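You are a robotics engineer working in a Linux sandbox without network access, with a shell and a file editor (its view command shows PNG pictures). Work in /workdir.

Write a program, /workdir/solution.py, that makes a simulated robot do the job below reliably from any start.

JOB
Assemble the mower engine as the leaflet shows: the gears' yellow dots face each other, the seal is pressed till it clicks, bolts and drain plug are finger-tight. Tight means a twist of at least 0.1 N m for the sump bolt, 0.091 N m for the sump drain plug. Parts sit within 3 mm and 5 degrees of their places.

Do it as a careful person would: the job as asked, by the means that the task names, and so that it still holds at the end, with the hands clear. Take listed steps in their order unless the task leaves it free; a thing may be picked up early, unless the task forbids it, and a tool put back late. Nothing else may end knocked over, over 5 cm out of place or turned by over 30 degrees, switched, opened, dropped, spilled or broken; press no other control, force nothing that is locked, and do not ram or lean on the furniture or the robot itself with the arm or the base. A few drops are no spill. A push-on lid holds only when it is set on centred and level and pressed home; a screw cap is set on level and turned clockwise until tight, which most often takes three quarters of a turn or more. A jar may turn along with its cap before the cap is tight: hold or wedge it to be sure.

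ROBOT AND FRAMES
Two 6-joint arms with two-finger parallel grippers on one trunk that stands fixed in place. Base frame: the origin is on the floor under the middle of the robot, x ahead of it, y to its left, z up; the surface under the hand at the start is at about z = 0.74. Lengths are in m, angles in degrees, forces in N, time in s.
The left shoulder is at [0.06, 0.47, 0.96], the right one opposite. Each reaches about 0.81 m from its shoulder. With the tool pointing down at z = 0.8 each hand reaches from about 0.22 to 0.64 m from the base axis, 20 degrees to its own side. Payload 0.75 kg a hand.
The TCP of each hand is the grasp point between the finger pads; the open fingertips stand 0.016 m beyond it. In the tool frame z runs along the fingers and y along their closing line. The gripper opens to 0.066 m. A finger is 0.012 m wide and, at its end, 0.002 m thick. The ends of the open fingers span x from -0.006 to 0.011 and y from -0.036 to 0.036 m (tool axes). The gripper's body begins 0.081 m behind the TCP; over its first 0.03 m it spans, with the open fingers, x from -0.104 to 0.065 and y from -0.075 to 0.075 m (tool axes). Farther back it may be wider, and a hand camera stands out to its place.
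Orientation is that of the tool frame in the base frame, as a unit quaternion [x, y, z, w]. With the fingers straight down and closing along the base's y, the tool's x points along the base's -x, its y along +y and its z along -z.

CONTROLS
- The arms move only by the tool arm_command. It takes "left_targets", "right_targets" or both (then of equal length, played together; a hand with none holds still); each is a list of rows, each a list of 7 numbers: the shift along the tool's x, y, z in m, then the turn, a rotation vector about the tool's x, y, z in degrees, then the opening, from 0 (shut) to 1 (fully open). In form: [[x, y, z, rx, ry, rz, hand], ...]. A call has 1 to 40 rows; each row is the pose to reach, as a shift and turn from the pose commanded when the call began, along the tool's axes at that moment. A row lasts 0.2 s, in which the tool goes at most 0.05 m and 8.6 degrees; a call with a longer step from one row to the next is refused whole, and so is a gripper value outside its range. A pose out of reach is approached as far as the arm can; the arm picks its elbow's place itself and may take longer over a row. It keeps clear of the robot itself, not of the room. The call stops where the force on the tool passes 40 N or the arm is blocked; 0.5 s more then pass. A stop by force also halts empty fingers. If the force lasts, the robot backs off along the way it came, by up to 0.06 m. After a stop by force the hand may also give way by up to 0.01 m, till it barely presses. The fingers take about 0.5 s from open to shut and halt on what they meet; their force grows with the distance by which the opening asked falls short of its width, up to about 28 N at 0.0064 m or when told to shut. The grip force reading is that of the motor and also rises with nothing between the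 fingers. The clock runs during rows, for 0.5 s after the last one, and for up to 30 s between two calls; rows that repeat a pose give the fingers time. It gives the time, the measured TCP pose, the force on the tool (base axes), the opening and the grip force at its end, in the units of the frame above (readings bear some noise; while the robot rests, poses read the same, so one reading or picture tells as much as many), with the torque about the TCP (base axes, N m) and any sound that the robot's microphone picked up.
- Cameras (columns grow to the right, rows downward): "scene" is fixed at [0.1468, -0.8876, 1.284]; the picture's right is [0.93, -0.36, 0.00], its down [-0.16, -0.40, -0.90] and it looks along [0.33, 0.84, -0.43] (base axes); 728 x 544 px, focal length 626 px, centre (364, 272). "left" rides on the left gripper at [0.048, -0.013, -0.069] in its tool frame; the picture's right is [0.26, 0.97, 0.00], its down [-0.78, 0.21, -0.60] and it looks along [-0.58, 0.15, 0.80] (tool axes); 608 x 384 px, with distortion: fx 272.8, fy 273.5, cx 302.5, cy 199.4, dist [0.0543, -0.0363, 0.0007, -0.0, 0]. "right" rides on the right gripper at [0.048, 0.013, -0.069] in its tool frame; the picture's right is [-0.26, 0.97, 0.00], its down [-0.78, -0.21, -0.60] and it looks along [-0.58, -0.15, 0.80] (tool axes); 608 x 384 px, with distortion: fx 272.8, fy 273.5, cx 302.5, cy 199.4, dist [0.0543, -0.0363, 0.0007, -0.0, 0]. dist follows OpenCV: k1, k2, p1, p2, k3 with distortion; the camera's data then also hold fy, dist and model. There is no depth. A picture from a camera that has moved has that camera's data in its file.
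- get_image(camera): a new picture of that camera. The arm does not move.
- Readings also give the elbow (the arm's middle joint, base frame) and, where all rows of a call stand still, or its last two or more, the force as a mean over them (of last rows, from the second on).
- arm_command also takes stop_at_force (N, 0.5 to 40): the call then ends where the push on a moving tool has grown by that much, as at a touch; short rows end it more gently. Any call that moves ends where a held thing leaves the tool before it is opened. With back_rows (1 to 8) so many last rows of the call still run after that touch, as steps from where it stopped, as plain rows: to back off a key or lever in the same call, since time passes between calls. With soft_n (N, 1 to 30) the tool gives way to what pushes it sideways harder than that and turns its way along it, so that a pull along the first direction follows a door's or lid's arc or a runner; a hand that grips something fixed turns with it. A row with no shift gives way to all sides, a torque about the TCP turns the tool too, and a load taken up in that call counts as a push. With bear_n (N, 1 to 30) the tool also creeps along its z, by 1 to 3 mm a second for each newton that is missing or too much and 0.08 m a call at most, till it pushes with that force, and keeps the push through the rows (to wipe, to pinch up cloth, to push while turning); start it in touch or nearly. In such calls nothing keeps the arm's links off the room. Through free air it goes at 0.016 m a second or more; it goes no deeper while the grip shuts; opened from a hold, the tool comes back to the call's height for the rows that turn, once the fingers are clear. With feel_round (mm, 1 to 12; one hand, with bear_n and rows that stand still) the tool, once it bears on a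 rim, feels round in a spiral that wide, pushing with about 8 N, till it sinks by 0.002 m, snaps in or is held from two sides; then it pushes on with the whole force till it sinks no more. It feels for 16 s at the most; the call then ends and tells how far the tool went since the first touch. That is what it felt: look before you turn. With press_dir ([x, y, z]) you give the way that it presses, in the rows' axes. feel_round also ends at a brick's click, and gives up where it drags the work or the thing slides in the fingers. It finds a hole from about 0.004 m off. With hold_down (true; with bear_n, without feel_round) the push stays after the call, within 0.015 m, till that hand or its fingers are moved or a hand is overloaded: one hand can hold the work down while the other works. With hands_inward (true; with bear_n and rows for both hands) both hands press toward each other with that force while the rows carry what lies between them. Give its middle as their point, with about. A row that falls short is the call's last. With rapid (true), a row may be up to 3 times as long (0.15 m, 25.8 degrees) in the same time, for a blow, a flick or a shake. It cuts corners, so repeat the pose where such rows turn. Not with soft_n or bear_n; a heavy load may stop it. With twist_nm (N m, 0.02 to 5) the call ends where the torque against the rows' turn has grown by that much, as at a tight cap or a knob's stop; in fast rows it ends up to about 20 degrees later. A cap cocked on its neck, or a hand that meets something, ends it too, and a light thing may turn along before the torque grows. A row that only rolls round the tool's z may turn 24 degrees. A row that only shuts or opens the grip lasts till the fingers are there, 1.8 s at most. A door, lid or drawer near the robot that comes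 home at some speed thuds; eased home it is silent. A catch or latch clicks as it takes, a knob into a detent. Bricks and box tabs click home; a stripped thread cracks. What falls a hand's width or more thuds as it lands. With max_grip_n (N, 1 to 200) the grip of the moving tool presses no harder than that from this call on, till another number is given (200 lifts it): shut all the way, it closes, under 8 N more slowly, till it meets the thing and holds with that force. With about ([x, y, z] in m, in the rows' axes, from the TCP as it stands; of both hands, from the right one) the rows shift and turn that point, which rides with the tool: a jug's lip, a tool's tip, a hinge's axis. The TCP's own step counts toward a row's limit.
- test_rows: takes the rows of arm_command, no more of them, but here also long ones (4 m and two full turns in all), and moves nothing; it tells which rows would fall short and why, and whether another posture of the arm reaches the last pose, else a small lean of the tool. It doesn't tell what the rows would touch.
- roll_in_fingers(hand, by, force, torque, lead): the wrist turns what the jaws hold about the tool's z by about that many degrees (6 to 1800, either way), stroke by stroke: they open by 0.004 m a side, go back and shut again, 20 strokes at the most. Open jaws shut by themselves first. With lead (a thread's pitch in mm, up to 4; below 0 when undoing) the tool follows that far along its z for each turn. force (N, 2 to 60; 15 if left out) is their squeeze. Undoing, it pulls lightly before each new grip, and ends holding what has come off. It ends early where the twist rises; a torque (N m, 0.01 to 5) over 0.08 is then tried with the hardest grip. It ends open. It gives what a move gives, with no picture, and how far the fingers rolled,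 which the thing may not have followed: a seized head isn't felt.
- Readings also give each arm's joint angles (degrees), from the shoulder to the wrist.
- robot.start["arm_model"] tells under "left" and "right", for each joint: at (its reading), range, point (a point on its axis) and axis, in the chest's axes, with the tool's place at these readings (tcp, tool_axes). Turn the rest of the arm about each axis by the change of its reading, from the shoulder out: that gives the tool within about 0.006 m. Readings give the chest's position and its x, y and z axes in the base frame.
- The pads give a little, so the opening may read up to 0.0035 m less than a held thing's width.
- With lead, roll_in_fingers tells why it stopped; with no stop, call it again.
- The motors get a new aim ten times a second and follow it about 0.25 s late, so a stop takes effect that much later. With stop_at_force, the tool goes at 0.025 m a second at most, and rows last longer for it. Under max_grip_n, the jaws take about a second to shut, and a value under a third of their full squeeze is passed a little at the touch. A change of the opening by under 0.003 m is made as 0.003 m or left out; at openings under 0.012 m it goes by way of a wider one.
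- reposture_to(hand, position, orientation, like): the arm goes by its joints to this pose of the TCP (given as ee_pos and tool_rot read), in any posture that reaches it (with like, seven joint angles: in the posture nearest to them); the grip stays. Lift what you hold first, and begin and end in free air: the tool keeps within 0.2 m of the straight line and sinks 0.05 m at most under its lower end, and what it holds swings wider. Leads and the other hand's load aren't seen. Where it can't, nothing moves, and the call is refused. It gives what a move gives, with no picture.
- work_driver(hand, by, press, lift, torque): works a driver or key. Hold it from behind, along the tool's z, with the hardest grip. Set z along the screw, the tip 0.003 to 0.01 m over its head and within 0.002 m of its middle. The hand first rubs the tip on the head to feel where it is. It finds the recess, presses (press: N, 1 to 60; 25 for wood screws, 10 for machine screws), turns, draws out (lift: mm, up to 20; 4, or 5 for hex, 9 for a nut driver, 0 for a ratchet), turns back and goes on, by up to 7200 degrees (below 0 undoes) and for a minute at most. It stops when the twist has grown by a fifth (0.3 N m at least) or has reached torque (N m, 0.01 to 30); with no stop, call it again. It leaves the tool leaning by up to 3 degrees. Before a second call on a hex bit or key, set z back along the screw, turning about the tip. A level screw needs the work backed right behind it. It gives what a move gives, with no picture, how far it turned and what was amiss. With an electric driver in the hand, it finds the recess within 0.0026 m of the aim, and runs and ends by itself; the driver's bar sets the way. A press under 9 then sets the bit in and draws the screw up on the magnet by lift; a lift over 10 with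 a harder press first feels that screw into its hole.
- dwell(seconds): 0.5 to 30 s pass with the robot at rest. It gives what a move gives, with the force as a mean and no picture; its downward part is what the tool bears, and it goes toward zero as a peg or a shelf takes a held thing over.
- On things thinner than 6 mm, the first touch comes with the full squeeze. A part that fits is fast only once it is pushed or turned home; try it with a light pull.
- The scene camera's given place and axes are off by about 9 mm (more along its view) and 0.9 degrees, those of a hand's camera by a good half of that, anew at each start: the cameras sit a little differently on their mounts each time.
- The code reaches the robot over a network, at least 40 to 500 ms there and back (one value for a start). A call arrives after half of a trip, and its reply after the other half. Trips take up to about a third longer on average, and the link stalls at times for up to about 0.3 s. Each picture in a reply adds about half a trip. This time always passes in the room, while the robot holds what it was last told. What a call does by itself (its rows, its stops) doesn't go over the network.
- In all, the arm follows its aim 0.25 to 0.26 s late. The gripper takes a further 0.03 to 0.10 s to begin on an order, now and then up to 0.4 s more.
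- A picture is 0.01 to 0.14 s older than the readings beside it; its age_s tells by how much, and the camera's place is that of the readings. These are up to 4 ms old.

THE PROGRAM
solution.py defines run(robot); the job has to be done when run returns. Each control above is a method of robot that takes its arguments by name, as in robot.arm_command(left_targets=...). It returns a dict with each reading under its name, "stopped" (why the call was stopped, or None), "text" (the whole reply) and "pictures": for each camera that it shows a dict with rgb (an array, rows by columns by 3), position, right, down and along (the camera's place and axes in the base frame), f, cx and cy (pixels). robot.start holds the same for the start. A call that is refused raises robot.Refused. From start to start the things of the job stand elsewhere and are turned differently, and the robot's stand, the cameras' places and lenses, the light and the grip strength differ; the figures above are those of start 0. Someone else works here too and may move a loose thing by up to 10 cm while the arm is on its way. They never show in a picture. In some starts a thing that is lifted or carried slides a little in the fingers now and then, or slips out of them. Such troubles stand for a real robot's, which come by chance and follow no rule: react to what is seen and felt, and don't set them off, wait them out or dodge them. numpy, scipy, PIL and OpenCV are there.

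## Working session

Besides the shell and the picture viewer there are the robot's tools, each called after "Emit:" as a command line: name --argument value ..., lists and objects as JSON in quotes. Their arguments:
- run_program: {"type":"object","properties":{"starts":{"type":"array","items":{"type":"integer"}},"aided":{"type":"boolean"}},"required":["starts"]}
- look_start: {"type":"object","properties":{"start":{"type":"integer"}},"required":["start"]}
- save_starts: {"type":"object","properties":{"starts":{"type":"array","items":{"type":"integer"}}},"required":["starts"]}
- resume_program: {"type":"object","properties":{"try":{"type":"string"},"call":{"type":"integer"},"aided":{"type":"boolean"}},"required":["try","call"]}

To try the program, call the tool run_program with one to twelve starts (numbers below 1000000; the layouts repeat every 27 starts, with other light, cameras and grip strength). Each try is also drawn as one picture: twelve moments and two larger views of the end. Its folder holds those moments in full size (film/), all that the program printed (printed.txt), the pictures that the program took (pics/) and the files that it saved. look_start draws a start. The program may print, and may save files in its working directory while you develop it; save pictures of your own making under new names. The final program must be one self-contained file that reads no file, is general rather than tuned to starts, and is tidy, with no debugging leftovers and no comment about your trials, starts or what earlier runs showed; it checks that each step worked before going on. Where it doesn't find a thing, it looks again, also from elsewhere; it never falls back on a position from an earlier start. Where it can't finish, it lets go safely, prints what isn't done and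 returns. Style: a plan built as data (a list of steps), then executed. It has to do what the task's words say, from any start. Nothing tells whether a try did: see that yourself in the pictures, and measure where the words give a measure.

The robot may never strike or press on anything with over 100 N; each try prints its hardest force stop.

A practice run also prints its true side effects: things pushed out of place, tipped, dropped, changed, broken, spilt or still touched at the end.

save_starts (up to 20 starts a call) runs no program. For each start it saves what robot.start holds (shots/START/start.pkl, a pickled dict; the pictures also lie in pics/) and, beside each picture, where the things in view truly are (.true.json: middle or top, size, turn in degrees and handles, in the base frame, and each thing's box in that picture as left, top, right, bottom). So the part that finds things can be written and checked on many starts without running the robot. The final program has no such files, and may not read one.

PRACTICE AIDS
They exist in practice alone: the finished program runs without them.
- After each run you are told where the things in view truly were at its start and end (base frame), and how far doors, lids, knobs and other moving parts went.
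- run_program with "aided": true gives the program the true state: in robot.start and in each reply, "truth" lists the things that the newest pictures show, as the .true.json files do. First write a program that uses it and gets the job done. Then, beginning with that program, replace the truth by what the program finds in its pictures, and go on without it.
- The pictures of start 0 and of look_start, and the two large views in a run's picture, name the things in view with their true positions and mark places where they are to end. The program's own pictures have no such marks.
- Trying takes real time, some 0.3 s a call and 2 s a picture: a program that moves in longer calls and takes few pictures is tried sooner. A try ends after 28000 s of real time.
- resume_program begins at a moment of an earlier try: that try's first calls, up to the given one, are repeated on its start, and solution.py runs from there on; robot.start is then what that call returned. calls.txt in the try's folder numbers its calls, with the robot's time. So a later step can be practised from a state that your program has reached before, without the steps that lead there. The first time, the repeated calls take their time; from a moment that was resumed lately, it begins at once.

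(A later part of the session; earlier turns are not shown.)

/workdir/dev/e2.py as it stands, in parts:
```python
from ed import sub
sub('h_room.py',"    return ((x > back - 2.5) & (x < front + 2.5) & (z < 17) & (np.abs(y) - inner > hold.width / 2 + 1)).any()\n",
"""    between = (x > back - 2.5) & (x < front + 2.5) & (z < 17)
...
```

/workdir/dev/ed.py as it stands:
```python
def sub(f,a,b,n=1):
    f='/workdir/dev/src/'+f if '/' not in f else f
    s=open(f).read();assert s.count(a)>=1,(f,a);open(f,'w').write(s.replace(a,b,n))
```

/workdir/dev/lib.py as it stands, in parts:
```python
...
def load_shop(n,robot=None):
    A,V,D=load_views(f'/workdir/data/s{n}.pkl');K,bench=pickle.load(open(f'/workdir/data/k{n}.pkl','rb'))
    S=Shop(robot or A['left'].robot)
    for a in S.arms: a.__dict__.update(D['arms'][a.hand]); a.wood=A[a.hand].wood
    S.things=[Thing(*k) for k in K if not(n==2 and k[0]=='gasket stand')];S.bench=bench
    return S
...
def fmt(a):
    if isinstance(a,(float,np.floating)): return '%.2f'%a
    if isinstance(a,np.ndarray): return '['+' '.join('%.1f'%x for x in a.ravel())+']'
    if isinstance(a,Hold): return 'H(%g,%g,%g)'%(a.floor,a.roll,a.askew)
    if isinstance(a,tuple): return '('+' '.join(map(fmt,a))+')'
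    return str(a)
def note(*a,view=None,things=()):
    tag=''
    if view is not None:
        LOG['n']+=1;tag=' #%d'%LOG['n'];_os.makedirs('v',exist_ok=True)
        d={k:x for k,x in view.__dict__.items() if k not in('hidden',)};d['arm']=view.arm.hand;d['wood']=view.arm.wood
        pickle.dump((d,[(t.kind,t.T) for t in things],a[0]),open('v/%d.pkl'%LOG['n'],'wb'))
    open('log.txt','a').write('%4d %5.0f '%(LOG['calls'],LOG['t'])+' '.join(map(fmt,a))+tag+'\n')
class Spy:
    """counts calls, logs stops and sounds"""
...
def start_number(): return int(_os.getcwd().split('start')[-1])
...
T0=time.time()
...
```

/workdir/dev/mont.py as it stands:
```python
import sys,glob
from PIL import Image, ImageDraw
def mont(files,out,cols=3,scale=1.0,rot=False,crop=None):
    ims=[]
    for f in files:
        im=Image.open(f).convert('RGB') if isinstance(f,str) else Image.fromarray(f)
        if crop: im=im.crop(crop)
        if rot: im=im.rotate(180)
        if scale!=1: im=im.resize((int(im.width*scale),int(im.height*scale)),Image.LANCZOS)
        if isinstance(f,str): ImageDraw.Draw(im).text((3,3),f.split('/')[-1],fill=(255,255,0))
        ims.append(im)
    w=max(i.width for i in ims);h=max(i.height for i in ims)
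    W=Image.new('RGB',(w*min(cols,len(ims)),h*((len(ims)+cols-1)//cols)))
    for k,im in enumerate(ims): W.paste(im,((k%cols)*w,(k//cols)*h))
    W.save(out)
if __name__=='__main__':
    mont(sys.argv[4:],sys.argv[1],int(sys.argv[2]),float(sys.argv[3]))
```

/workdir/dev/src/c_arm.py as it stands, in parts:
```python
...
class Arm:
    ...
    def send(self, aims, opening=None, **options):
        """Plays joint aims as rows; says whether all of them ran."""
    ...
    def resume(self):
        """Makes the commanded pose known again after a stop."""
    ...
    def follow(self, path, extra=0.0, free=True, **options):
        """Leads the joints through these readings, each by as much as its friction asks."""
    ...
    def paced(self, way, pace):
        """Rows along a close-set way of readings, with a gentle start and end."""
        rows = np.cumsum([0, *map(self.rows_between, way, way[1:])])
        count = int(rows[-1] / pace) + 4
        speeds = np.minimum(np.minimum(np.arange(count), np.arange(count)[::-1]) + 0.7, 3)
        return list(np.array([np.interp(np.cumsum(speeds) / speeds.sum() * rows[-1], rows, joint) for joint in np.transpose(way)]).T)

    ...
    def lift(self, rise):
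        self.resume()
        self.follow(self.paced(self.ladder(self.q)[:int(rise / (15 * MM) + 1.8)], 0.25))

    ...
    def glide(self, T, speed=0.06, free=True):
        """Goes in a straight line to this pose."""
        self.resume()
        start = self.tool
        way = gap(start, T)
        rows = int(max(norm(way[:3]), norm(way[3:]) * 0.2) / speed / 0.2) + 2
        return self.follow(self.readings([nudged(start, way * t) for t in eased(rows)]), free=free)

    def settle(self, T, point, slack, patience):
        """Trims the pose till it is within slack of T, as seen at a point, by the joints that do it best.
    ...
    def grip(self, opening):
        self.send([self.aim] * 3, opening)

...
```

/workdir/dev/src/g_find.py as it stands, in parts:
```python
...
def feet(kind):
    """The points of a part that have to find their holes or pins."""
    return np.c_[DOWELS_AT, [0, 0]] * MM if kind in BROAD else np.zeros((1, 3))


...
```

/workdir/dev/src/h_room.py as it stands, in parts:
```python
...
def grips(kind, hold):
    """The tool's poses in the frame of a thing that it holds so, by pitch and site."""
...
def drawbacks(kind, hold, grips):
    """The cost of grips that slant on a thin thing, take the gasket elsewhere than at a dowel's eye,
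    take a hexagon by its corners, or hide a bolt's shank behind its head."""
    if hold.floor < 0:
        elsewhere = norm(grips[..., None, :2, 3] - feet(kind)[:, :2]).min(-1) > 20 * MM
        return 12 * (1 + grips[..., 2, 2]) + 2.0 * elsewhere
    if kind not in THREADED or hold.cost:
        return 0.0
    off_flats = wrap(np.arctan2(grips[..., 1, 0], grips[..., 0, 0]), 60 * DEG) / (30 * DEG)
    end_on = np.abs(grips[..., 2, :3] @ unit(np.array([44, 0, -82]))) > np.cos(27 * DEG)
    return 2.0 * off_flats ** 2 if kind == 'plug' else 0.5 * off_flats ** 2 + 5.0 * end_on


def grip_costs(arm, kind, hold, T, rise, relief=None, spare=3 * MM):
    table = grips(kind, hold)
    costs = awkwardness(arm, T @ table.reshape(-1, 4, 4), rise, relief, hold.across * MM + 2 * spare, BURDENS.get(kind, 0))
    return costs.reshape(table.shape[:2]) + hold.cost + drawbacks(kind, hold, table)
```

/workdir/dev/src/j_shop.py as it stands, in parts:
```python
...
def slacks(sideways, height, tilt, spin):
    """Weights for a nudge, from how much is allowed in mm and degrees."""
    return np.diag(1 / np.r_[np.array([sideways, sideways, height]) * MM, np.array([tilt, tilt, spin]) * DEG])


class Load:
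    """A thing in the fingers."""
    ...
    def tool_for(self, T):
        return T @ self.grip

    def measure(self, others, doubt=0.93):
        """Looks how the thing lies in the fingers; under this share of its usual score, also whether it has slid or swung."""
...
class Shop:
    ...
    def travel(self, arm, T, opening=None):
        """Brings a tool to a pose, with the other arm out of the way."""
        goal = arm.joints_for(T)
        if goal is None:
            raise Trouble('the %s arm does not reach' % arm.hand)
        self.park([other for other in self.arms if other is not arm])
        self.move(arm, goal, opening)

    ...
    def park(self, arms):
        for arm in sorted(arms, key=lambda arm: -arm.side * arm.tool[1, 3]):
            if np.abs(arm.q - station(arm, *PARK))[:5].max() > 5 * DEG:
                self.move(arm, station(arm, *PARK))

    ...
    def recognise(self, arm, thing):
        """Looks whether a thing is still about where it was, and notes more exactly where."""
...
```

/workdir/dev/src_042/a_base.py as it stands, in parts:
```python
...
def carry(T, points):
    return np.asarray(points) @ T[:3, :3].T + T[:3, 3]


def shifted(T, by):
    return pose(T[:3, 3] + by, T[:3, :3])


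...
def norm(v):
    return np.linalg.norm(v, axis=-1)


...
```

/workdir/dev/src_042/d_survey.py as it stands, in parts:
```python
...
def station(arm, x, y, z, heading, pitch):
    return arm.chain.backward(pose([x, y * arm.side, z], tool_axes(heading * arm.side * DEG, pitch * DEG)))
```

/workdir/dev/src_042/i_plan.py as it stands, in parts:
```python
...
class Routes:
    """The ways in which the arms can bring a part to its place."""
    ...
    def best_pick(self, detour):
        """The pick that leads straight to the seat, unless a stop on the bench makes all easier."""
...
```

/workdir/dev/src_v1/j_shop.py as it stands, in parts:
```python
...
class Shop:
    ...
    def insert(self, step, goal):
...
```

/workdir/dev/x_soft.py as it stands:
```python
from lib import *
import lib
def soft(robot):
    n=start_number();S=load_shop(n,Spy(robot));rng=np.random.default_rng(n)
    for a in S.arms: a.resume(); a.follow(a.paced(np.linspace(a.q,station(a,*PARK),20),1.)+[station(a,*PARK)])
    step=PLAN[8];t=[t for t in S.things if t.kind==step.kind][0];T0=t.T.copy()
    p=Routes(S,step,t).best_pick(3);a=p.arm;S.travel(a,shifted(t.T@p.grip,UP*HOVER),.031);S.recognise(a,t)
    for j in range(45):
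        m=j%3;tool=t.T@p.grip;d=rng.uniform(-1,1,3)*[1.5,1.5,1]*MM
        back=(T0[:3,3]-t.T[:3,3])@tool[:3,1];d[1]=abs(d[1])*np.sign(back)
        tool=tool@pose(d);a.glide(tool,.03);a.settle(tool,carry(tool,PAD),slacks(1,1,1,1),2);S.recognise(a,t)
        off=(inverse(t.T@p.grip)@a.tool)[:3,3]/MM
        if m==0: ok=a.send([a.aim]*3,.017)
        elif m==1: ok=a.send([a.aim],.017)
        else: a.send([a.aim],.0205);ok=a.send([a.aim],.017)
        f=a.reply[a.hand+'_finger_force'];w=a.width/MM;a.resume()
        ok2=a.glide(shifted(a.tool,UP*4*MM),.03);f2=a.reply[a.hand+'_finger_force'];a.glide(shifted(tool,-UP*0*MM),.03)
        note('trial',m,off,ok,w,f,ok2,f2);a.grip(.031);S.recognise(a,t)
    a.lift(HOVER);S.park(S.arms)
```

```bash
cd /workdir/dev
cat > /tmp/a.py <<'E'
import sys; sys.path.insert(0,'/workdir/dev')
from lib import *
for n in (0,1,2,3,4,5,6,7,8,9,11,12,14,19):
    S=load_shop(n);t=[t for t in S.things if t.kind=='gasket'][0];R=Routes(S,PLAN[8],t)
    C=np.array([(grip_costs(a,'gasket',R.hold,t.T,HOVER,R.relief)+s).min(0).reshape(6,2).min(1) for a,s in zip(S.arms,R.seats)])
    print(n,fmt(C.min(0)),C.argmin(0))
E
OMP_NUM_THREADS=1 python /tmp/a.py
```

```text
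0 [0.0 3.3 4.0 inf 4.3 4.7] [0 0 0 0 0 0]
1 [0.0 0.0 4.0 4.9 4.5 5.1] [0 0 0 0 0 0]
2 [4.6 inf inf inf 14.9 inf] [0 0 0 0 0 0]
3 [0.0 5.8 4.0 inf 5.6 5.4] [0 0 0 0 0 0]
4 [0.2 inf 4.0 12.6 7.3 inf] [0 0 0 1 0 0]
5 [0.0 inf 4.0 inf 7.3 13.5] [0 0 0 0 0 0]
6 [0.0 0.1 4.0 inf 4.4 4.7] [0 0 0 0 0 0]
7 [0.0 1.5 4.0 inf 4.4 4.7] [0 0 0 0 0 0]
8 [0.0 0.0 4.0 4.5 4.4 4.8] [0 0 0 0 0 0]
9 [0.0 0.0 4.0 4.3 4.5 5.1] [0 0 0 0 0 0]
11 [0.0 0.0 4.0 4.8 4.5 4.7] [0 0 0 0 0 0]
12 [0.0 13.4 4.0 inf 7.3 8.9] [0 0 0 0 0 0]
14 [0.0 0.0 4.0 4.0 4.5 5.0] [0 0 0 0 0 0]
19 [0.0 1.0 4.0 inf 4.4 4.7] [0 0 0 0 0 0]
```

```bash
cd /workdir/dev; python - <<'E'
from ed import sub
sub('h_room.py','''        elsewhere = norm(grips[..., None, :2, 3] - feet(kind)[:, :2]).min(-1) > 20 * MM
        return 12 * (1 + grips[..., 2, 2]) + 2.0 * elsewhere''','''        elsewhere = norm(grips[..., :2, 3] - feet(kind)[0, :2]) > 20 * MM
        return 12 * (1 + grips[..., 2, 2]) + 15.0 * elsewhere''')
E
cat > x_soft.py <<'E'
from lib import *
import lib
COND={0:[17],1:[20.5,17],3:[17.3],4:[20.9,17.3],5:[17.6],6:[21.2,17.6],7:[20.2,16.6],8:[16.6]}
def soft(robot):
    n=start_number();S=load_shop(n,Spy(robot));rng=np.random.default_rng(n)
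    for a in S.arms: a.resume(); a.follow(a.paced(np.linspace(a.q,station(a,*PARK),20),1.)+[station(a,*PARK)])
    step=PLAN[8];t=[t for t in S.things if t.kind==step.kind][0];T0=t.T.copy()
    p=Routes(S,step,t).best_pick(3);a=p.arm;S.travel(a,shifted(t.T@p.grip,UP*HOVER),.027);S.recognise(a,t)
    for j in range(30):
        tool=t.T@p.grip;a.glide(tool,.03);a.settle(tool,carry(tool,PAD),slacks(.8,1,1,1),2);S.recognise(a,t)
        ok=all([a.send([a.aim]*2,w*MM) for w in COND[n]])
        f=a.reply[a.hand+'_finger_force'];w=a.width/MM;L=Load(a,t,p.hold,p.grip);I=L.inside
        ok2=a.glide(shifted(a.tool,UP*12*MM),.03);f2=a.reply[a.hand+'_finger_force'];L.measure([]);droop=norm(gap(I,L.inside)[3:])/DEG
        a.glide(shifted(L.tool_for(T0),UP*2.5*MM),.03)
        note('trial',ok,w,f,ok2,f2,droop,a.reply[a.hand+'_finger_force']);a.grip(.027);t.T=T0.copy();S.recognise(a,t)
    a.lift(HOVER);S.park(S.arms)
E
./sol.sh 'import x_soft; x_soft.soft(robot)'
```

```text
(no output)
```

Emit:
run_program --starts '[0,1,3,4,5,6,7,8]' --aided true

```text
start 0: the program ran to its end; ended at 297 s after 294 calls; force stops 0; side effects: en gasket broken; picture: runs/048_start0/film.png
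truly, at the start (base frame, m): timing gear middle [0.321, -0.13, 0.747], turned 56.0 degrees; camshaft middle [0.602, -0.079, 0.778], turned 105.0 degrees; governor gear middle [0.34, -0.286, 0.749], turned 101.0 degrees; governor sleeve middle [0.498, -0.42, 0.749], turned 20.0 degrees; thrust washer middle [0.413, -0.202, 0.741], turned 61.0 degrees; ball bearing middle [0.447, -0.086, 0.746], turned 23.0 degrees; dowel pin middle [0.307, -0.367, 0.75], turned 51.0 degrees; dowel pin middle [0.368, -0.218, 0.75], turned 77.0 degrees; sump gasket middle [0.4, 0.309, 0.755], turned -119.0 degrees; sump cover middle [0.642, 0.371, 0.76], turned 68.0 degrees; drive pulley middle [0.741, -0.351, 0.751], turned -69.0 degrees; oil seal middle [0.436, -0.171, 0.744], turned 70.0 degrees; sump drain plug middle [0.39, -0.393, 0.75], turned 127.0 degrees; sump bolt middle [0.679, -0.244, 0.746], turned -24.0 degrees; sump bolt middle [0.322, -0.012, 0.746], turned -134.0 degrees; sump bolt middle [0.65, -0.324, 0.747], turned 106.0 degrees
truly, at the end (base frame, m): timing gear middle [0.321, -0.13, 0.747], turned 56.0 degrees; camshaft middle [0.602, -0.079, 0.778], turned 105.0 degrees; governor gear middle [0.34, -0.286, 0.749], turned 101.0 degrees; governor sleeve middle [0.498, -0.42, 0.749], turned 20.0 degrees; thrust washer middle [0.413, -0.202, 0.741], turned 61.0 degrees; ball bearing middle [0.447, -0.086, 0.746], turned 23.0 degrees; dowel pin middle [0.307, -0.367, 0.75], turned 51.0 degrees; dowel pin middle [0.368, -0.218, 0.75], turned 77.0 degrees; sump gasket middle [0.4, 0.309, 0.755], turned -119.0 degrees; sump cover middle [0.642, 0.371, 0.76], turned 68.0 degrees; drive pulley middle [0.741, -0.351, 0.751], turned -69.0 degrees; oil seal middle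 [0.436, -0.171, 0.744], turned 70.0 degrees; sump drain plug middle [0.39, -0.393, 0.75], turned 127.0 degrees; sump bolt middle [0.679, -0.244, 0.746], turned -24.0 degrees; sump bolt middle [0.322, -0.012, 0.746], turned -134.0 degrees; sump bolt middle [0.65, -0.324, 0.747], turned 106.0 degrees

start 1: the program ran to its end; ended at 353 s after 306 calls; force stops 0; side effects: en gasket broken; picture: runs/048_start1/film.png
truly, at the start (base frame, m): timing gear middle [0.268, -0.02, 0.747], turned 146.0 degrees; camshaft middle [0.479, -0.296, 0.783], turned -35.0 degrees; governor gear middle [0.266, -0.188, 0.749], turned 84.0 degrees; governor sleeve middle [0.324, -0.109, 0.749], turned 46.0 degrees; thrust washer middle [0.394, -0.019, 0.741], turned 170.0 degrees; ball bearing middle [0.285, -0.327, 0.746], turned -164.0 degrees; dowel pin middle [0.655, -0.212, 0.75], turned -88.0 degrees; dowel pin middle [0.268, 0.037, 0.75], turned -26.0 degrees; sump gasket middle [0.347, 0.395, 0.755], turned -71.0 degrees; sump cover middle [0.592, 0.433, 0.76], turned 168.0 degrees; drive pulley middle [0.365, -0.357, 0.751], turned -158.0 degrees; oil seal middle [0.258, 0.113, 0.744], turned -28.0 degrees; sump drain plug middle [0.483, -0.041, 0.75], turned -172.0 degrees; sump bolt middle [0.537, -0.012, 0.747], turned -143.0 degrees; sump bolt middle [0.502, 0.209, 0.747], turned -70.0 degrees; sump bolt middle [0.552, 0.061, 0.747], turned 61.0 degrees
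truly, at the end (base frame, m): timing gear middle [0.268, -0.02, 0.747], turned 146.0 degrees; camshaft middle [0.479, -0.296, 0.783], turned -35.0 degrees; governor gear middle [0.266, -0.188, 0.749], turned 84.0 degrees; governor sleeve middle [0.324, -0.109, 0.749], turned 46.0 degrees; thrust washer middle [0.394, -0.019, 0.741], turned 170.0 degrees; ball bearing middle [0.285, -0.327, 0.746], turned -164.0 degrees; dowel pin middle [0.655, -0.212, 0.75], turned -88.0 degrees; dowel pin middle [0.268, 0.037, 0.75], turned -26.0 degrees; sump gasket middle [0.346, 0.396, 0.755], turned -72.0 degrees; sump cover middle [0.592, 0.433, 0.76], turned 168.0 degrees; drive pulley middle [0.365, -0.357, 0.751], turned -158.0 degrees; oil seal middle [0.258, 0.113, 0.744], turned -28.0 degrees; sump drain plug middle [0.483, -0.041, 0.75], turned -172.0 degrees; sump bolt middle [0.537, -0.012, 0.747], turned -143.0 degrees; sump bolt middle [0.552, 0.061, 0.747], turned 61.0 degrees; sump bolt middle [0.584, 0.125, 0.747], turned -57.0 degrees

start 3: the program ran to its end; ended at 308 s after 281 calls; force stops 0; side effects: none; picture: runs/048_start3/film.png
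truly, at the start (base frame, m): timing gear middle [0.431, -0.2, 0.747], turned -153.0 degrees; camshaft middle [0.643, -0.378, 0.778], turned 62.0 degrees; governor gear middle [0.609, -0.122, 0.749], turned 91.0 degrees; governor sleeve middle [0.516, -0.434, 0.749], turned 118.0 degrees; thrust washer middle [0.43, -0.125, 0.741], turned -10.0 degrees; ball bearing middle [0.534, 0.173, 0.746], turned -38.0 degrees; dowel pin middle [0.559, -0.444, 0.75], turned 126.0 degrees; dowel pin middle [0.401, -0.267, 0.75], turned -92.0 degrees; sump gasket middle [0.377, 0.305, 0.755], turned -84.0 degrees; sump cover middle [0.664, 0.33, 0.76], turned -114.0 degrees; drive pulley middle [0.327, -0.439, 0.751], turned 175.0 degrees; oil seal middle [0.317, -0.353, 0.744], turned -114.0 degrees; sump drain plug middle [0.337, -0.234, 0.75], turned 18.0 degrees; sump bolt middle [0.427, -0.329, 0.746], turned -43.0 degrees; sump bolt middle [0.452, 0.155, 0.746], turned -86.0 degrees; sump bolt middle [0.357, -0.162, 0.747], turned -169.0 degrees
truly, at the end (base frame, m): timing gear middle [0.431, -0.2, 0.747], turned -153.0 degrees; camshaft middle [0.643, -0.378, 0.778], turned 62.0 degrees; governor gear middle [0.609, -0.122, 0.749], turned 91.0 degrees; governor sleeve middle [0.516, -0.434, 0.749], turned 118.0 degrees; thrust washer middle [0.43, -0.125, 0.741], turned -10.0 degrees; dowel pin middle [0.559, -0.444, 0.75], turned 126.0 degrees; dowel pin middle [0.401, -0.267, 0.75], turned -92.0 degrees; sump gasket middle [0.377, 0.306, 0.755], turned -84.0 degrees; sump cover middle [0.664, 0.33, 0.76], turned -114.0 degrees; drive pulley middle [0.327, -0.439, 0.751], turned 175.0 degrees; oil seal middle [0.317, -0.353, 0.744], turned -114.0 degrees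; sump drain plug middle [0.337, -0.234, 0.75], turned 18.0 degrees; sump bolt middle [0.427, -0.329, 0.746], turned -43.0 degrees; sump bolt middle [0.357, -0.162, 0.747], turned -169.0 degrees; washer rest middle [0.435, -0.385, 0.746], turned -90.0 degrees; gasket rest middle [0.378, 0.3, 0.747], turned -84.0 degrees

start 4: the program ran to its end; ended at 292 s after 303 calls; force stops 0; side effects: none; picture: runs/048_start4/film.png
truly, at the start (base frame, m): timing gear middle [0.26, -0.108, 0.747], turned 165.0 degrees; camshaft middle [0.522, -0.57, 0.778], turned 16.0 degrees; governor gear middle [0.314, -0.467, 0.749], turned 124.0 degrees; governor sleeve middle [0.291, -0.554, 0.749], turned 112.0 degrees; thrust washer middle [0.389, -0.548, 0.741], turned 93.0 degrees; ball bearing middle [0.345, -0.343, 0.746], turned -87.0 degrees; dowel pin middle [0.264, -0.176, 0.75], turned 145.0 degrees; dowel pin middle [0.262, -0.252, 0.75], turned 12.0 degrees; sump gasket middle [0.339, 0.195, 0.755], turned -99.0 degrees; sump cover middle [0.558, 0.199, 0.76], turned -98.0 degrees; drive pulley middle [0.38, -0.256, 0.751], turned 173.0 degrees; oil seal middle [0.302, -0.233, 0.744], turned 6.0 degrees; sump drain plug middle [0.54, -0.153, 0.75], turned -6.0 degrees; sump bolt middle [0.46, 0.04, 0.746], turned 87.0 degrees; sump bolt middle [0.415, -0.332, 0.746], turned 117.0 degrees; sump bolt middle [0.594, -0.446, 0.747], turned -59.0 degrees
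truly, at the end (base frame, m): timing gear middle [0.26, -0.108, 0.747], turned 165.0 degrees; camshaft middle [0.522, -0.57, 0.778], turned 16.0 degrees; governor gear middle [0.314, -0.467, 0.749], turned 124.0 degrees; governor sleeve middle [0.291, -0.554, 0.749], turned 112.0 degrees; thrust washer middle [0.389, -0.548, 0.741], turned 93.0 degrees; ball bearing middle [0.345, -0.343, 0.746], turned -87.0 degrees; dowel pin middle [0.264, -0.176, 0.75], turned 145.0 degrees; dowel pin middle [0.262, -0.252, 0.75], turned 12.0 degrees; sump gasket middle [0.339, 0.195, 0.755], turned -98.0 degrees; sump cover middle [0.558, 0.199, 0.76], turned -98.0 degrees; drive pulley middle [0.38, -0.256, 0.751], turned 173.0 degrees; oil seal middle [0.302, -0.233, 0.744], turned 6.0 degrees; sump bolt middle [0.46, 0.04, 0.746], turned 87.0 degrees; sump bolt middle [0.415, -0.332, 0.746], turned 117.0 degrees; sump bolt middle [0.594, -0.446, 0.747], turned -59.0 degrees; sump bolt middle [0.532, -0.231, 0.747], turned 174.0 degrees

start 5: the program ran to its end; ended at 269 s after 301 calls; force stops 0; side effects: en gasket broken; picture: runs/048_start5/film.png
truly, at the start (base frame, m): timing gear middle [0.601, -0.142, 0.747], turned 157.0 degrees; camshaft middle [0.554, -0.473, 0.778], turned -76.0 degrees; governor gear middle [0.366, -0.385, 0.749], turned 124.0 degrees; governor sleeve middle [0.312, -0.197, 0.749], turned 48.0 degrees; thrust washer middle [0.361, -0.204, 0.741], turned -53.0 degrees; ball bearing middle [0.326, -0.277, 0.746], turned -65.0 degrees; dowel pin middle [0.531, -0.162, 0.75], turned -13.0 degrees; dowel pin middle [0.451, -0.397, 0.754], turned 94.0 degrees; sump gasket middle [0.414, 0.235, 0.755], turned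 -125.0 degrees; sump cover middle [0.678, 0.283, 0.76], turned 149.0 degrees; drive pulley middle [0.453, -0.511, 0.751], turned -22.0 degrees; oil seal middle [0.674, -0.373, 0.744], turned 150.0 degrees; sump drain plug middle [0.654, -0.406, 0.75], turned 56.0 degrees; sump bolt middle [0.345, -0.137, 0.746], turned 154.0 degrees; sump bolt middle [0.316, 0.055, 0.747], turned -68.0 degrees; sump bolt middle [0.442, -0.22, 0.747], turned -92.0 degrees
truly, at the end (base frame, m): timing gear middle [0.601, -0.142, 0.747], turned 157.0 degrees; camshaft middle [0.554, -0.473, 0.778], turned -76.0 degrees; governor gear middle [0.366, -0.385, 0.749], turned 124.0 degrees; governor sleeve middle [0.312, -0.197, 0.749], turned 48.0 degrees; thrust washer middle [0.361, -0.204, 0.741], turned -53.0 degrees; ball bearing middle [0.326, -0.277, 0.746], turned -65.0 degrees; dowel pin middle [0.531, -0.162, 0.75], turned -13.0 degrees; dowel pin middle [0.451, -0.397, 0.754], turned 94.0 degrees; sump gasket middle [0.414, 0.235, 0.755], turned -125.0 degrees; sump cover middle [0.678, 0.283, 0.76], turned 149.0 degrees; drive pulley middle [0.453, -0.511, 0.751], turned -22.0 degrees; oil seal middle [0.674, -0.373, 0.744], turned 150.0 degrees; sump drain plug middle [0.654, -0.406, 0.75], turned 56.0 degrees; sump bolt middle [0.345, -0.137, 0.746], turned 154.0 degrees; sump bolt middle [0.316, 0.055, 0.747], turned -68.0 degrees; sump bolt middle [0.442, -0.22, 0.747], turned -92.0 degrees

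start 6: the program ran to its end; ended at 427 s after 341 calls; force stops 0; side effects: en gasket broken; picture: runs/048_start6/film.png
truly, at the start (base frame, m): timing gear middle [0.278, -0.077, 0.747], turned 128.0 degrees; camshaft middle [0.482, -0.058, 0.778], turned 109.0 degrees; governor gear middle [0.384, -0.101, 0.749], turned -48.0 degrees; governor sleeve middle [0.339, -0.381, 0.749], turned 82.0 degrees; thrust washer middle [0.352, -0.274, 0.741], turned 156.0 degrees; ball bearing middle [0.264, 0.163, 0.746], turned -12.0 degrees; dowel pin middle [0.531, -0.411, 0.75], turned -6.0 degrees; dowel pin middle [0.573, -0.027, 0.75], turned 175.0 degrees; sump gasket middle [0.377, 0.357, 0.755], turned -62.0 degrees; sump cover middle [0.604, 0.337, 0.76], turned -173.0 degrees; drive pulley middle [0.29, -0.349, 0.751], turned 88.0 degrees; oil seal middle [0.703, -0.325, 0.744], turned 109.0 degrees; sump drain plug middle [0.48, -0.41, 0.75], turned 68.0 degrees; sump bolt middle [0.359, -0.421, 0.746], turned -147.0 degrees; sump bolt middle [0.485, -0.364, 0.746], turned -140.0 degrees; sump bolt middle [0.263, -0.151, 0.747], turned -120.0 degrees
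truly, at the end (base frame, m): timing gear middle [0.278, -0.077, 0.747], turned 128.0 degrees; camshaft middle [0.482, -0.058, 0.778], turned 109.0 degrees; governor gear middle [0.384, -0.101, 0.749], turned -48.0 degrees; governor sleeve middle [0.339, -0.381, 0.749], turned 82.0 degrees; thrust washer middle [0.352, -0.274, 0.741], turned 156.0 degrees; ball bearing middle [0.264, 0.163, 0.746], turned -12.0 degrees; dowel pin middle [0.531, -0.411, 0.75], turned -6.0 degrees; dowel pin middle [0.573, -0.027, 0.75], turned 175.0 degrees; sump gasket middle [0.377, 0.359, 0.755], turned -62.0 degrees; sump cover middle [0.604, 0.337, 0.76], turned -173.0 degrees; drive pulley middle [0.29, -0.349, 0.751], turned 88.0 degrees; oil seal middle [0.703, -0.325, 0.744], turned 109.0 degrees; sump drain plug middle [0.48, -0.41, 0.75], turned 68.0 degrees; sump bolt middle [0.359, -0.421, 0.746], turned -147.0 degrees; sump bolt middle [0.485, -0.364, 0.746], turned -140.0 degrees; sump bolt middle [0.263, -0.151, 0.747], turned -120.0 degrees

start 7: the program ran to its end; ended at 400 s after 329 calls; force stops 0; side effects: en gasket broken; picture: runs/048_start7/film.png
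truly, at the start (base frame, m): timing gear middle [0.618, -0.174, 0.747], turned -110.0 degrees; camshaft middle [0.564, -0.33, 0.778], turned 91.0 degrees; governor gear middle [0.322, -0.185, 0.749], turned -92.0 degrees; governor sleeve middle [0.431, -0.394, 0.749], turned -49.0 degrees; thrust washer middle [0.392, -0.131, 0.741], turned 80.0 degrees; ball bearing middle [0.314, 0.038, 0.746], turned -105.0 degrees; dowel pin middle [0.539, -0.408, 0.75], turned 111.0 degrees; dowel pin middle [0.357, -0.267, 0.75], turned -9.0 degrees; sump gasket middle [0.398, 0.311, 0.755], turned -93.0 degrees; sump cover middle [0.618, 0.372, 0.76], turned 98.0 degrees; drive pulley middle [0.318, -0.384, 0.751], turned 15.0 degrees; oil seal middle [0.422, -0.201, 0.744], turned 137.0 degrees; sump drain plug middle [0.309, -0.024, 0.75], turned 34.0 degrees; sump bolt middle [0.618, -0.025, 0.747], turned 128.0 degrees; sump bolt middle [0.645, -0.261, 0.747], turned -136.0 degrees; sump bolt middle [0.561, -0.033, 0.747], turned -131.0 degrees
truly, at the end (base frame, m): timing gear middle [0.618, -0.174, 0.747], turned -110.0 degrees; camshaft middle [0.564, -0.33, 0.778], turned 91.0 degrees; governor gear middle [0.322, -0.185, 0.749], turned -92.0 degrees; governor sleeve middle [0.431, -0.394, 0.749], turned -49.0 degrees; thrust washer middle [0.392, -0.131, 0.741], turned 80.0 degrees; ball bearing middle [0.314, 0.038, 0.746], turned -105.0 degrees; dowel pin middle [0.539, -0.408, 0.75], turned 111.0 degrees; dowel pin middle [0.357, -0.267, 0.75], turned -9.0 degrees; sump gasket middle [0.397, 0.311, 0.755], turned -93.0 degrees; sump cover middle [0.618, 0.372, 0.76], turned 98.0 degrees; drive pulley middle [0.318, -0.384, 0.751], turned 15.0 degrees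; oil seal middle [0.422, -0.201, 0.744], turned 137.0 degrees; sump drain plug middle [0.309, -0.024, 0.75], turned 34.0 degrees; sump bolt middle [0.618, -0.025, 0.747], turned 128.0 degrees; sump bolt middle [0.645, -0.261, 0.747], turned -136.0 degrees; sump bolt middle [0.372, -0.307, 0.747], turned 152.0 degrees

start 8: the program ran to its end; ended at 288 s after 280 calls; force stops 0; side effects: en gasket broken; picture: runs/048_start8/film.png
truly, at the start (base frame, m): timing gear middle [0.502, -0.3, 0.747], turned -29.0 degrees; camshaft middle [0.606, 0.061, 0.778], turned 91.0 degrees; governor gear middle [0.325, 0.194, 0.749], turned 80.0 degrees; governor sleeve middle [0.432, -0.123, 0.749], turned 92.0 degrees; thrust washer middle [0.355, -0.007, 0.741], turned -42.0 degrees; ball bearing middle [0.446, -0.048, 0.746], turned 5.0 degrees; dowel pin middle [0.362, -0.124, 0.75], turned 36.0 degrees; dowel pin middle [0.317, 0.076, 0.75], turned 60.0 degrees; sump gasket middle [0.425, 0.47, 0.755], turned -94.0 degrees; sump cover middle [0.67, 0.49, 0.76], turned 131.0 degrees; drive pulley middle [0.327, -0.307, 0.751], turned -166.0 degrees; oil seal middle [0.353, 0.026, 0.745], turned -2.0 degrees; sump drain plug middle [0.354, -0.178, 0.75], turned 174.0 degrees; sump bolt middle [0.426, 0.038, 0.747], turned -27.0 degrees; sump bolt middle [0.615, 0.225, 0.747], turned 92.0 degrees; sump bolt middle [0.308, -0.151, 0.747], turned 95.0 degrees
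truly, at the end (base frame, m): camshaft middle [0.606, 0.061, 0.778], turned 91.0 degrees; governor gear middle [0.325, 0.194, 0.749], turned 80.0 degrees; governor sleeve middle [0.432, -0.123, 0.749], turned 92.0 degrees; thrust washer middle [0.355, -0.007, 0.741], turned -42.0 degrees; ball bearing middle [0.446, -0.048, 0.746], turned 5.0 degrees; dowel pin middle [0.362, -0.124, 0.75], turned 36.0 degrees; dowel pin middle [0.317, 0.076, 0.75], turned 60.0 degrees; sump gasket middle [0.425, 0.469, 0.755], turned -94.0 degrees; sump cover middle [0.67, 0.49, 0.76], turned 131.0 degrees; drive pulley middle [0.327, -0.307, 0.751], turned -166.0 degrees; oil seal middle [0.353, 0.026, 0.745], turned -2.0 degrees; sump drain plug middle [0.354, -0.178, 0.75], turned 174.0 degrees; sump bolt middle [0.615, 0.225, 0.747], turned 92.0 degrees; sump bolt middle [0.308, -0.151, 0.747], turned 95.0 degrees; gasket rest middle [0.426, 0.464, 0.747], turned -93.0 degrees; washer rest middle [0.435, -0.235, 0.746], turned -90.0 degrees
```

```bash
cd /workdir; for n in 0 1 3 4 5 6 7 8; do echo -n "s$n: "; grep "trial" runs/048_start$n/log.txt | awk '{printf "%.1f/%.1f%s%s%s ", $5,$6,($4=="True"?"":"!"),($7=="True"?"":"!!"),($9>2?"(d"int($9)")":"")}' | sed 's/1\([6-8]\.\)/\1/g'; echo; done
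```

```text
s0: 8.1/3.3 8.1/2.8 7.9/3.6 8.1/2.6 8.1/2.8 8.1/2.5 7.9/3.0(d4) 8.1/2.8 8.1/3.1 8.1/3.1 7.9/3.3 8.1/3.2(d2) 8.1/2.8 7.9/3.3 8.1/2.8 7.9/3.7 7.9/3.3 8.1/3.5 8.1/2.3 7.9/3.7 8.1/3.2 8.1/3.2 8.1/3.1 8.1/2.6 8.1/2.5 8.1/2.6 8.1/2.8 8.1/2.9 7.9/3.8 8.1/2.8 
s1: 8.0/3.8 8.0/5.9 8.0/3.9 8.0/3.5 8.0/3.7 8.0/3.1 7.8/5.8 8.0/4.1 8.0/3.2 8.0/3.3 8.0/3.7 7.8/6.3 8.0/3.6 8.0/3.5 8.0/3.7 8.0/4.2 8.0/3.6 8.0/3.9 8.0/3.5 8.0/3.7 7.8/6.8 8.0/3.6 8.0/4.2 7.8/6.1 8.0/3.8(d2) 8.0/3.1 8.0/3.5 8.0/4.0 8.0/4.0 8.0/3.2 
s3: 8.0/3.5 8.0/3.2 8.0/3.5 8.0/3.4 8.0/3.4 8.0/3.3 8.0/3.4 8.0/3.6 8.0/3.8 8.0/3.2 8.0/3.5 8.0/3.5 8.0/2.7 8.0/3.9 8.0/3.5 8.0/3.3 8.0/3.3 8.0/4.1 8.0/3.3 8.0/3.4 8.0/3.0 8.0/3.1 8.0/3.3 8.0/3.4 8.0/3.9 8.0/4.0 8.0/3.8 8.0/3.0 8.0/3.1(d4) 8.0/3.3 
s4: 7.9/3.3 7.9/3.8 7.9/3.1 7.9/4.0 7.9/2.9 7.9/3.3 7.9/3.5 7.9/3.4 7.9/2.8 7.9/3.6 7.9/3.3 7.9/3.3 7.9/3.2 7.9/3.4 7.9/3.6 7.9/2.7 7.9/3.1 7.9/3.8 7.9/3.4 7.9/3.3 7.9/3.4 7.9/3.0 7.9/3.1 7.9/2.5 7.9/3.9 7.9/3.2 7.9/3.4(d2) 8.2/3.4(d2) 7.9/3.5 7.9/3.3 
s5: 7.0/31.6! 8.1/2.9 7.3/31.2! 8.1/2.6 7.0/31.9! 7.0/31.9! 7.0/31.5! 7.0/30.9! 7.0/31.6! 7.0/31.3! 7.0/30.7! 8.1/3.0 7.3/31.9! 8.1/2.8 7.0/31.2! 7.0/31.0! 7.0/31.0! 8.1/2.7 7.0/31.9! 7.0/31.1! 7.0/30.3!(d2) 7.0/30.5! 8.1/3.2 7.0/31.0! 8.1/3.1 7.0/30.4! 8.1/3.6 7.0/30.7!(d3) 7.0/30.7! 8.1/3.1(d2) 
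s6: 7.2/31.6! 8.1/3.1 7.0/30.7! 7.0/30.6! 7.2/31.1! 8.1/3.0 7.0/30.3!(d2) 7.0/31.7! 7.0/32.0! 7.2/31.0! 8.1/2.9 7.0/31.3! 7.0/31.5! 7.0/30.3(d2) 7.0/31.4!(d3) 7.0/31.1! 7.0/31.6! 7.0/31.1! 7.2/31.2! 8.1/3.0 7.0/31.2!(d3) 7.0/32.0! 7.0/31.2! 7.0/31.7! 7.2/32.1! 8.1/3.0 7.0/31.8! 7.0/30.8! 7.0/31.4! 7.2/31.9! 
s7: 7.7/6.1 7.7/7.0 7.7/6.3 7.7/6.2(d2) 7.7/6.7 7.7/6.4 7.7/6.1 7.7/5.9 7.7/6.3 7.7/6.0 8.0/5.9 7.7/5.8 7.7/6.2 7.7/6.4 7.7/6.3(d2) 8.0/6.2 7.7/6.1 7.7/5.9 8.0/5.9 7.7/6.0 7.7/6.2 7.7/6.1 7.7/6.4(d2) 7.7/6.2 7.7/6.4 7.7/6.5 7.7/6.8 7.7/5.6(d2) 7.7/6.2 8.0/6.0 
s8: 7.7/9.0 7.7/8.9 7.7/8.7 7.7/9.0 7.7/8.9 7.7/8.2 7.7/8.4 7.7/9.0 7.7/8.3 7.7/8.3 7.7/8.2 7.7/9.2 7.7/8.8 7.7/8.4 7.7/8.7 7.7/8.9 7.7/9.1 7.7/8.5 7.7/8.7 7.7/8.9 7.7/8.3 7.7/9.1 7.7/8.9 7.7/8.8 7.7/9.7 7.7/9.0 7.7/8.6 7.7/9.1 7.7/9.4 7.7/8.5(d2) 
```

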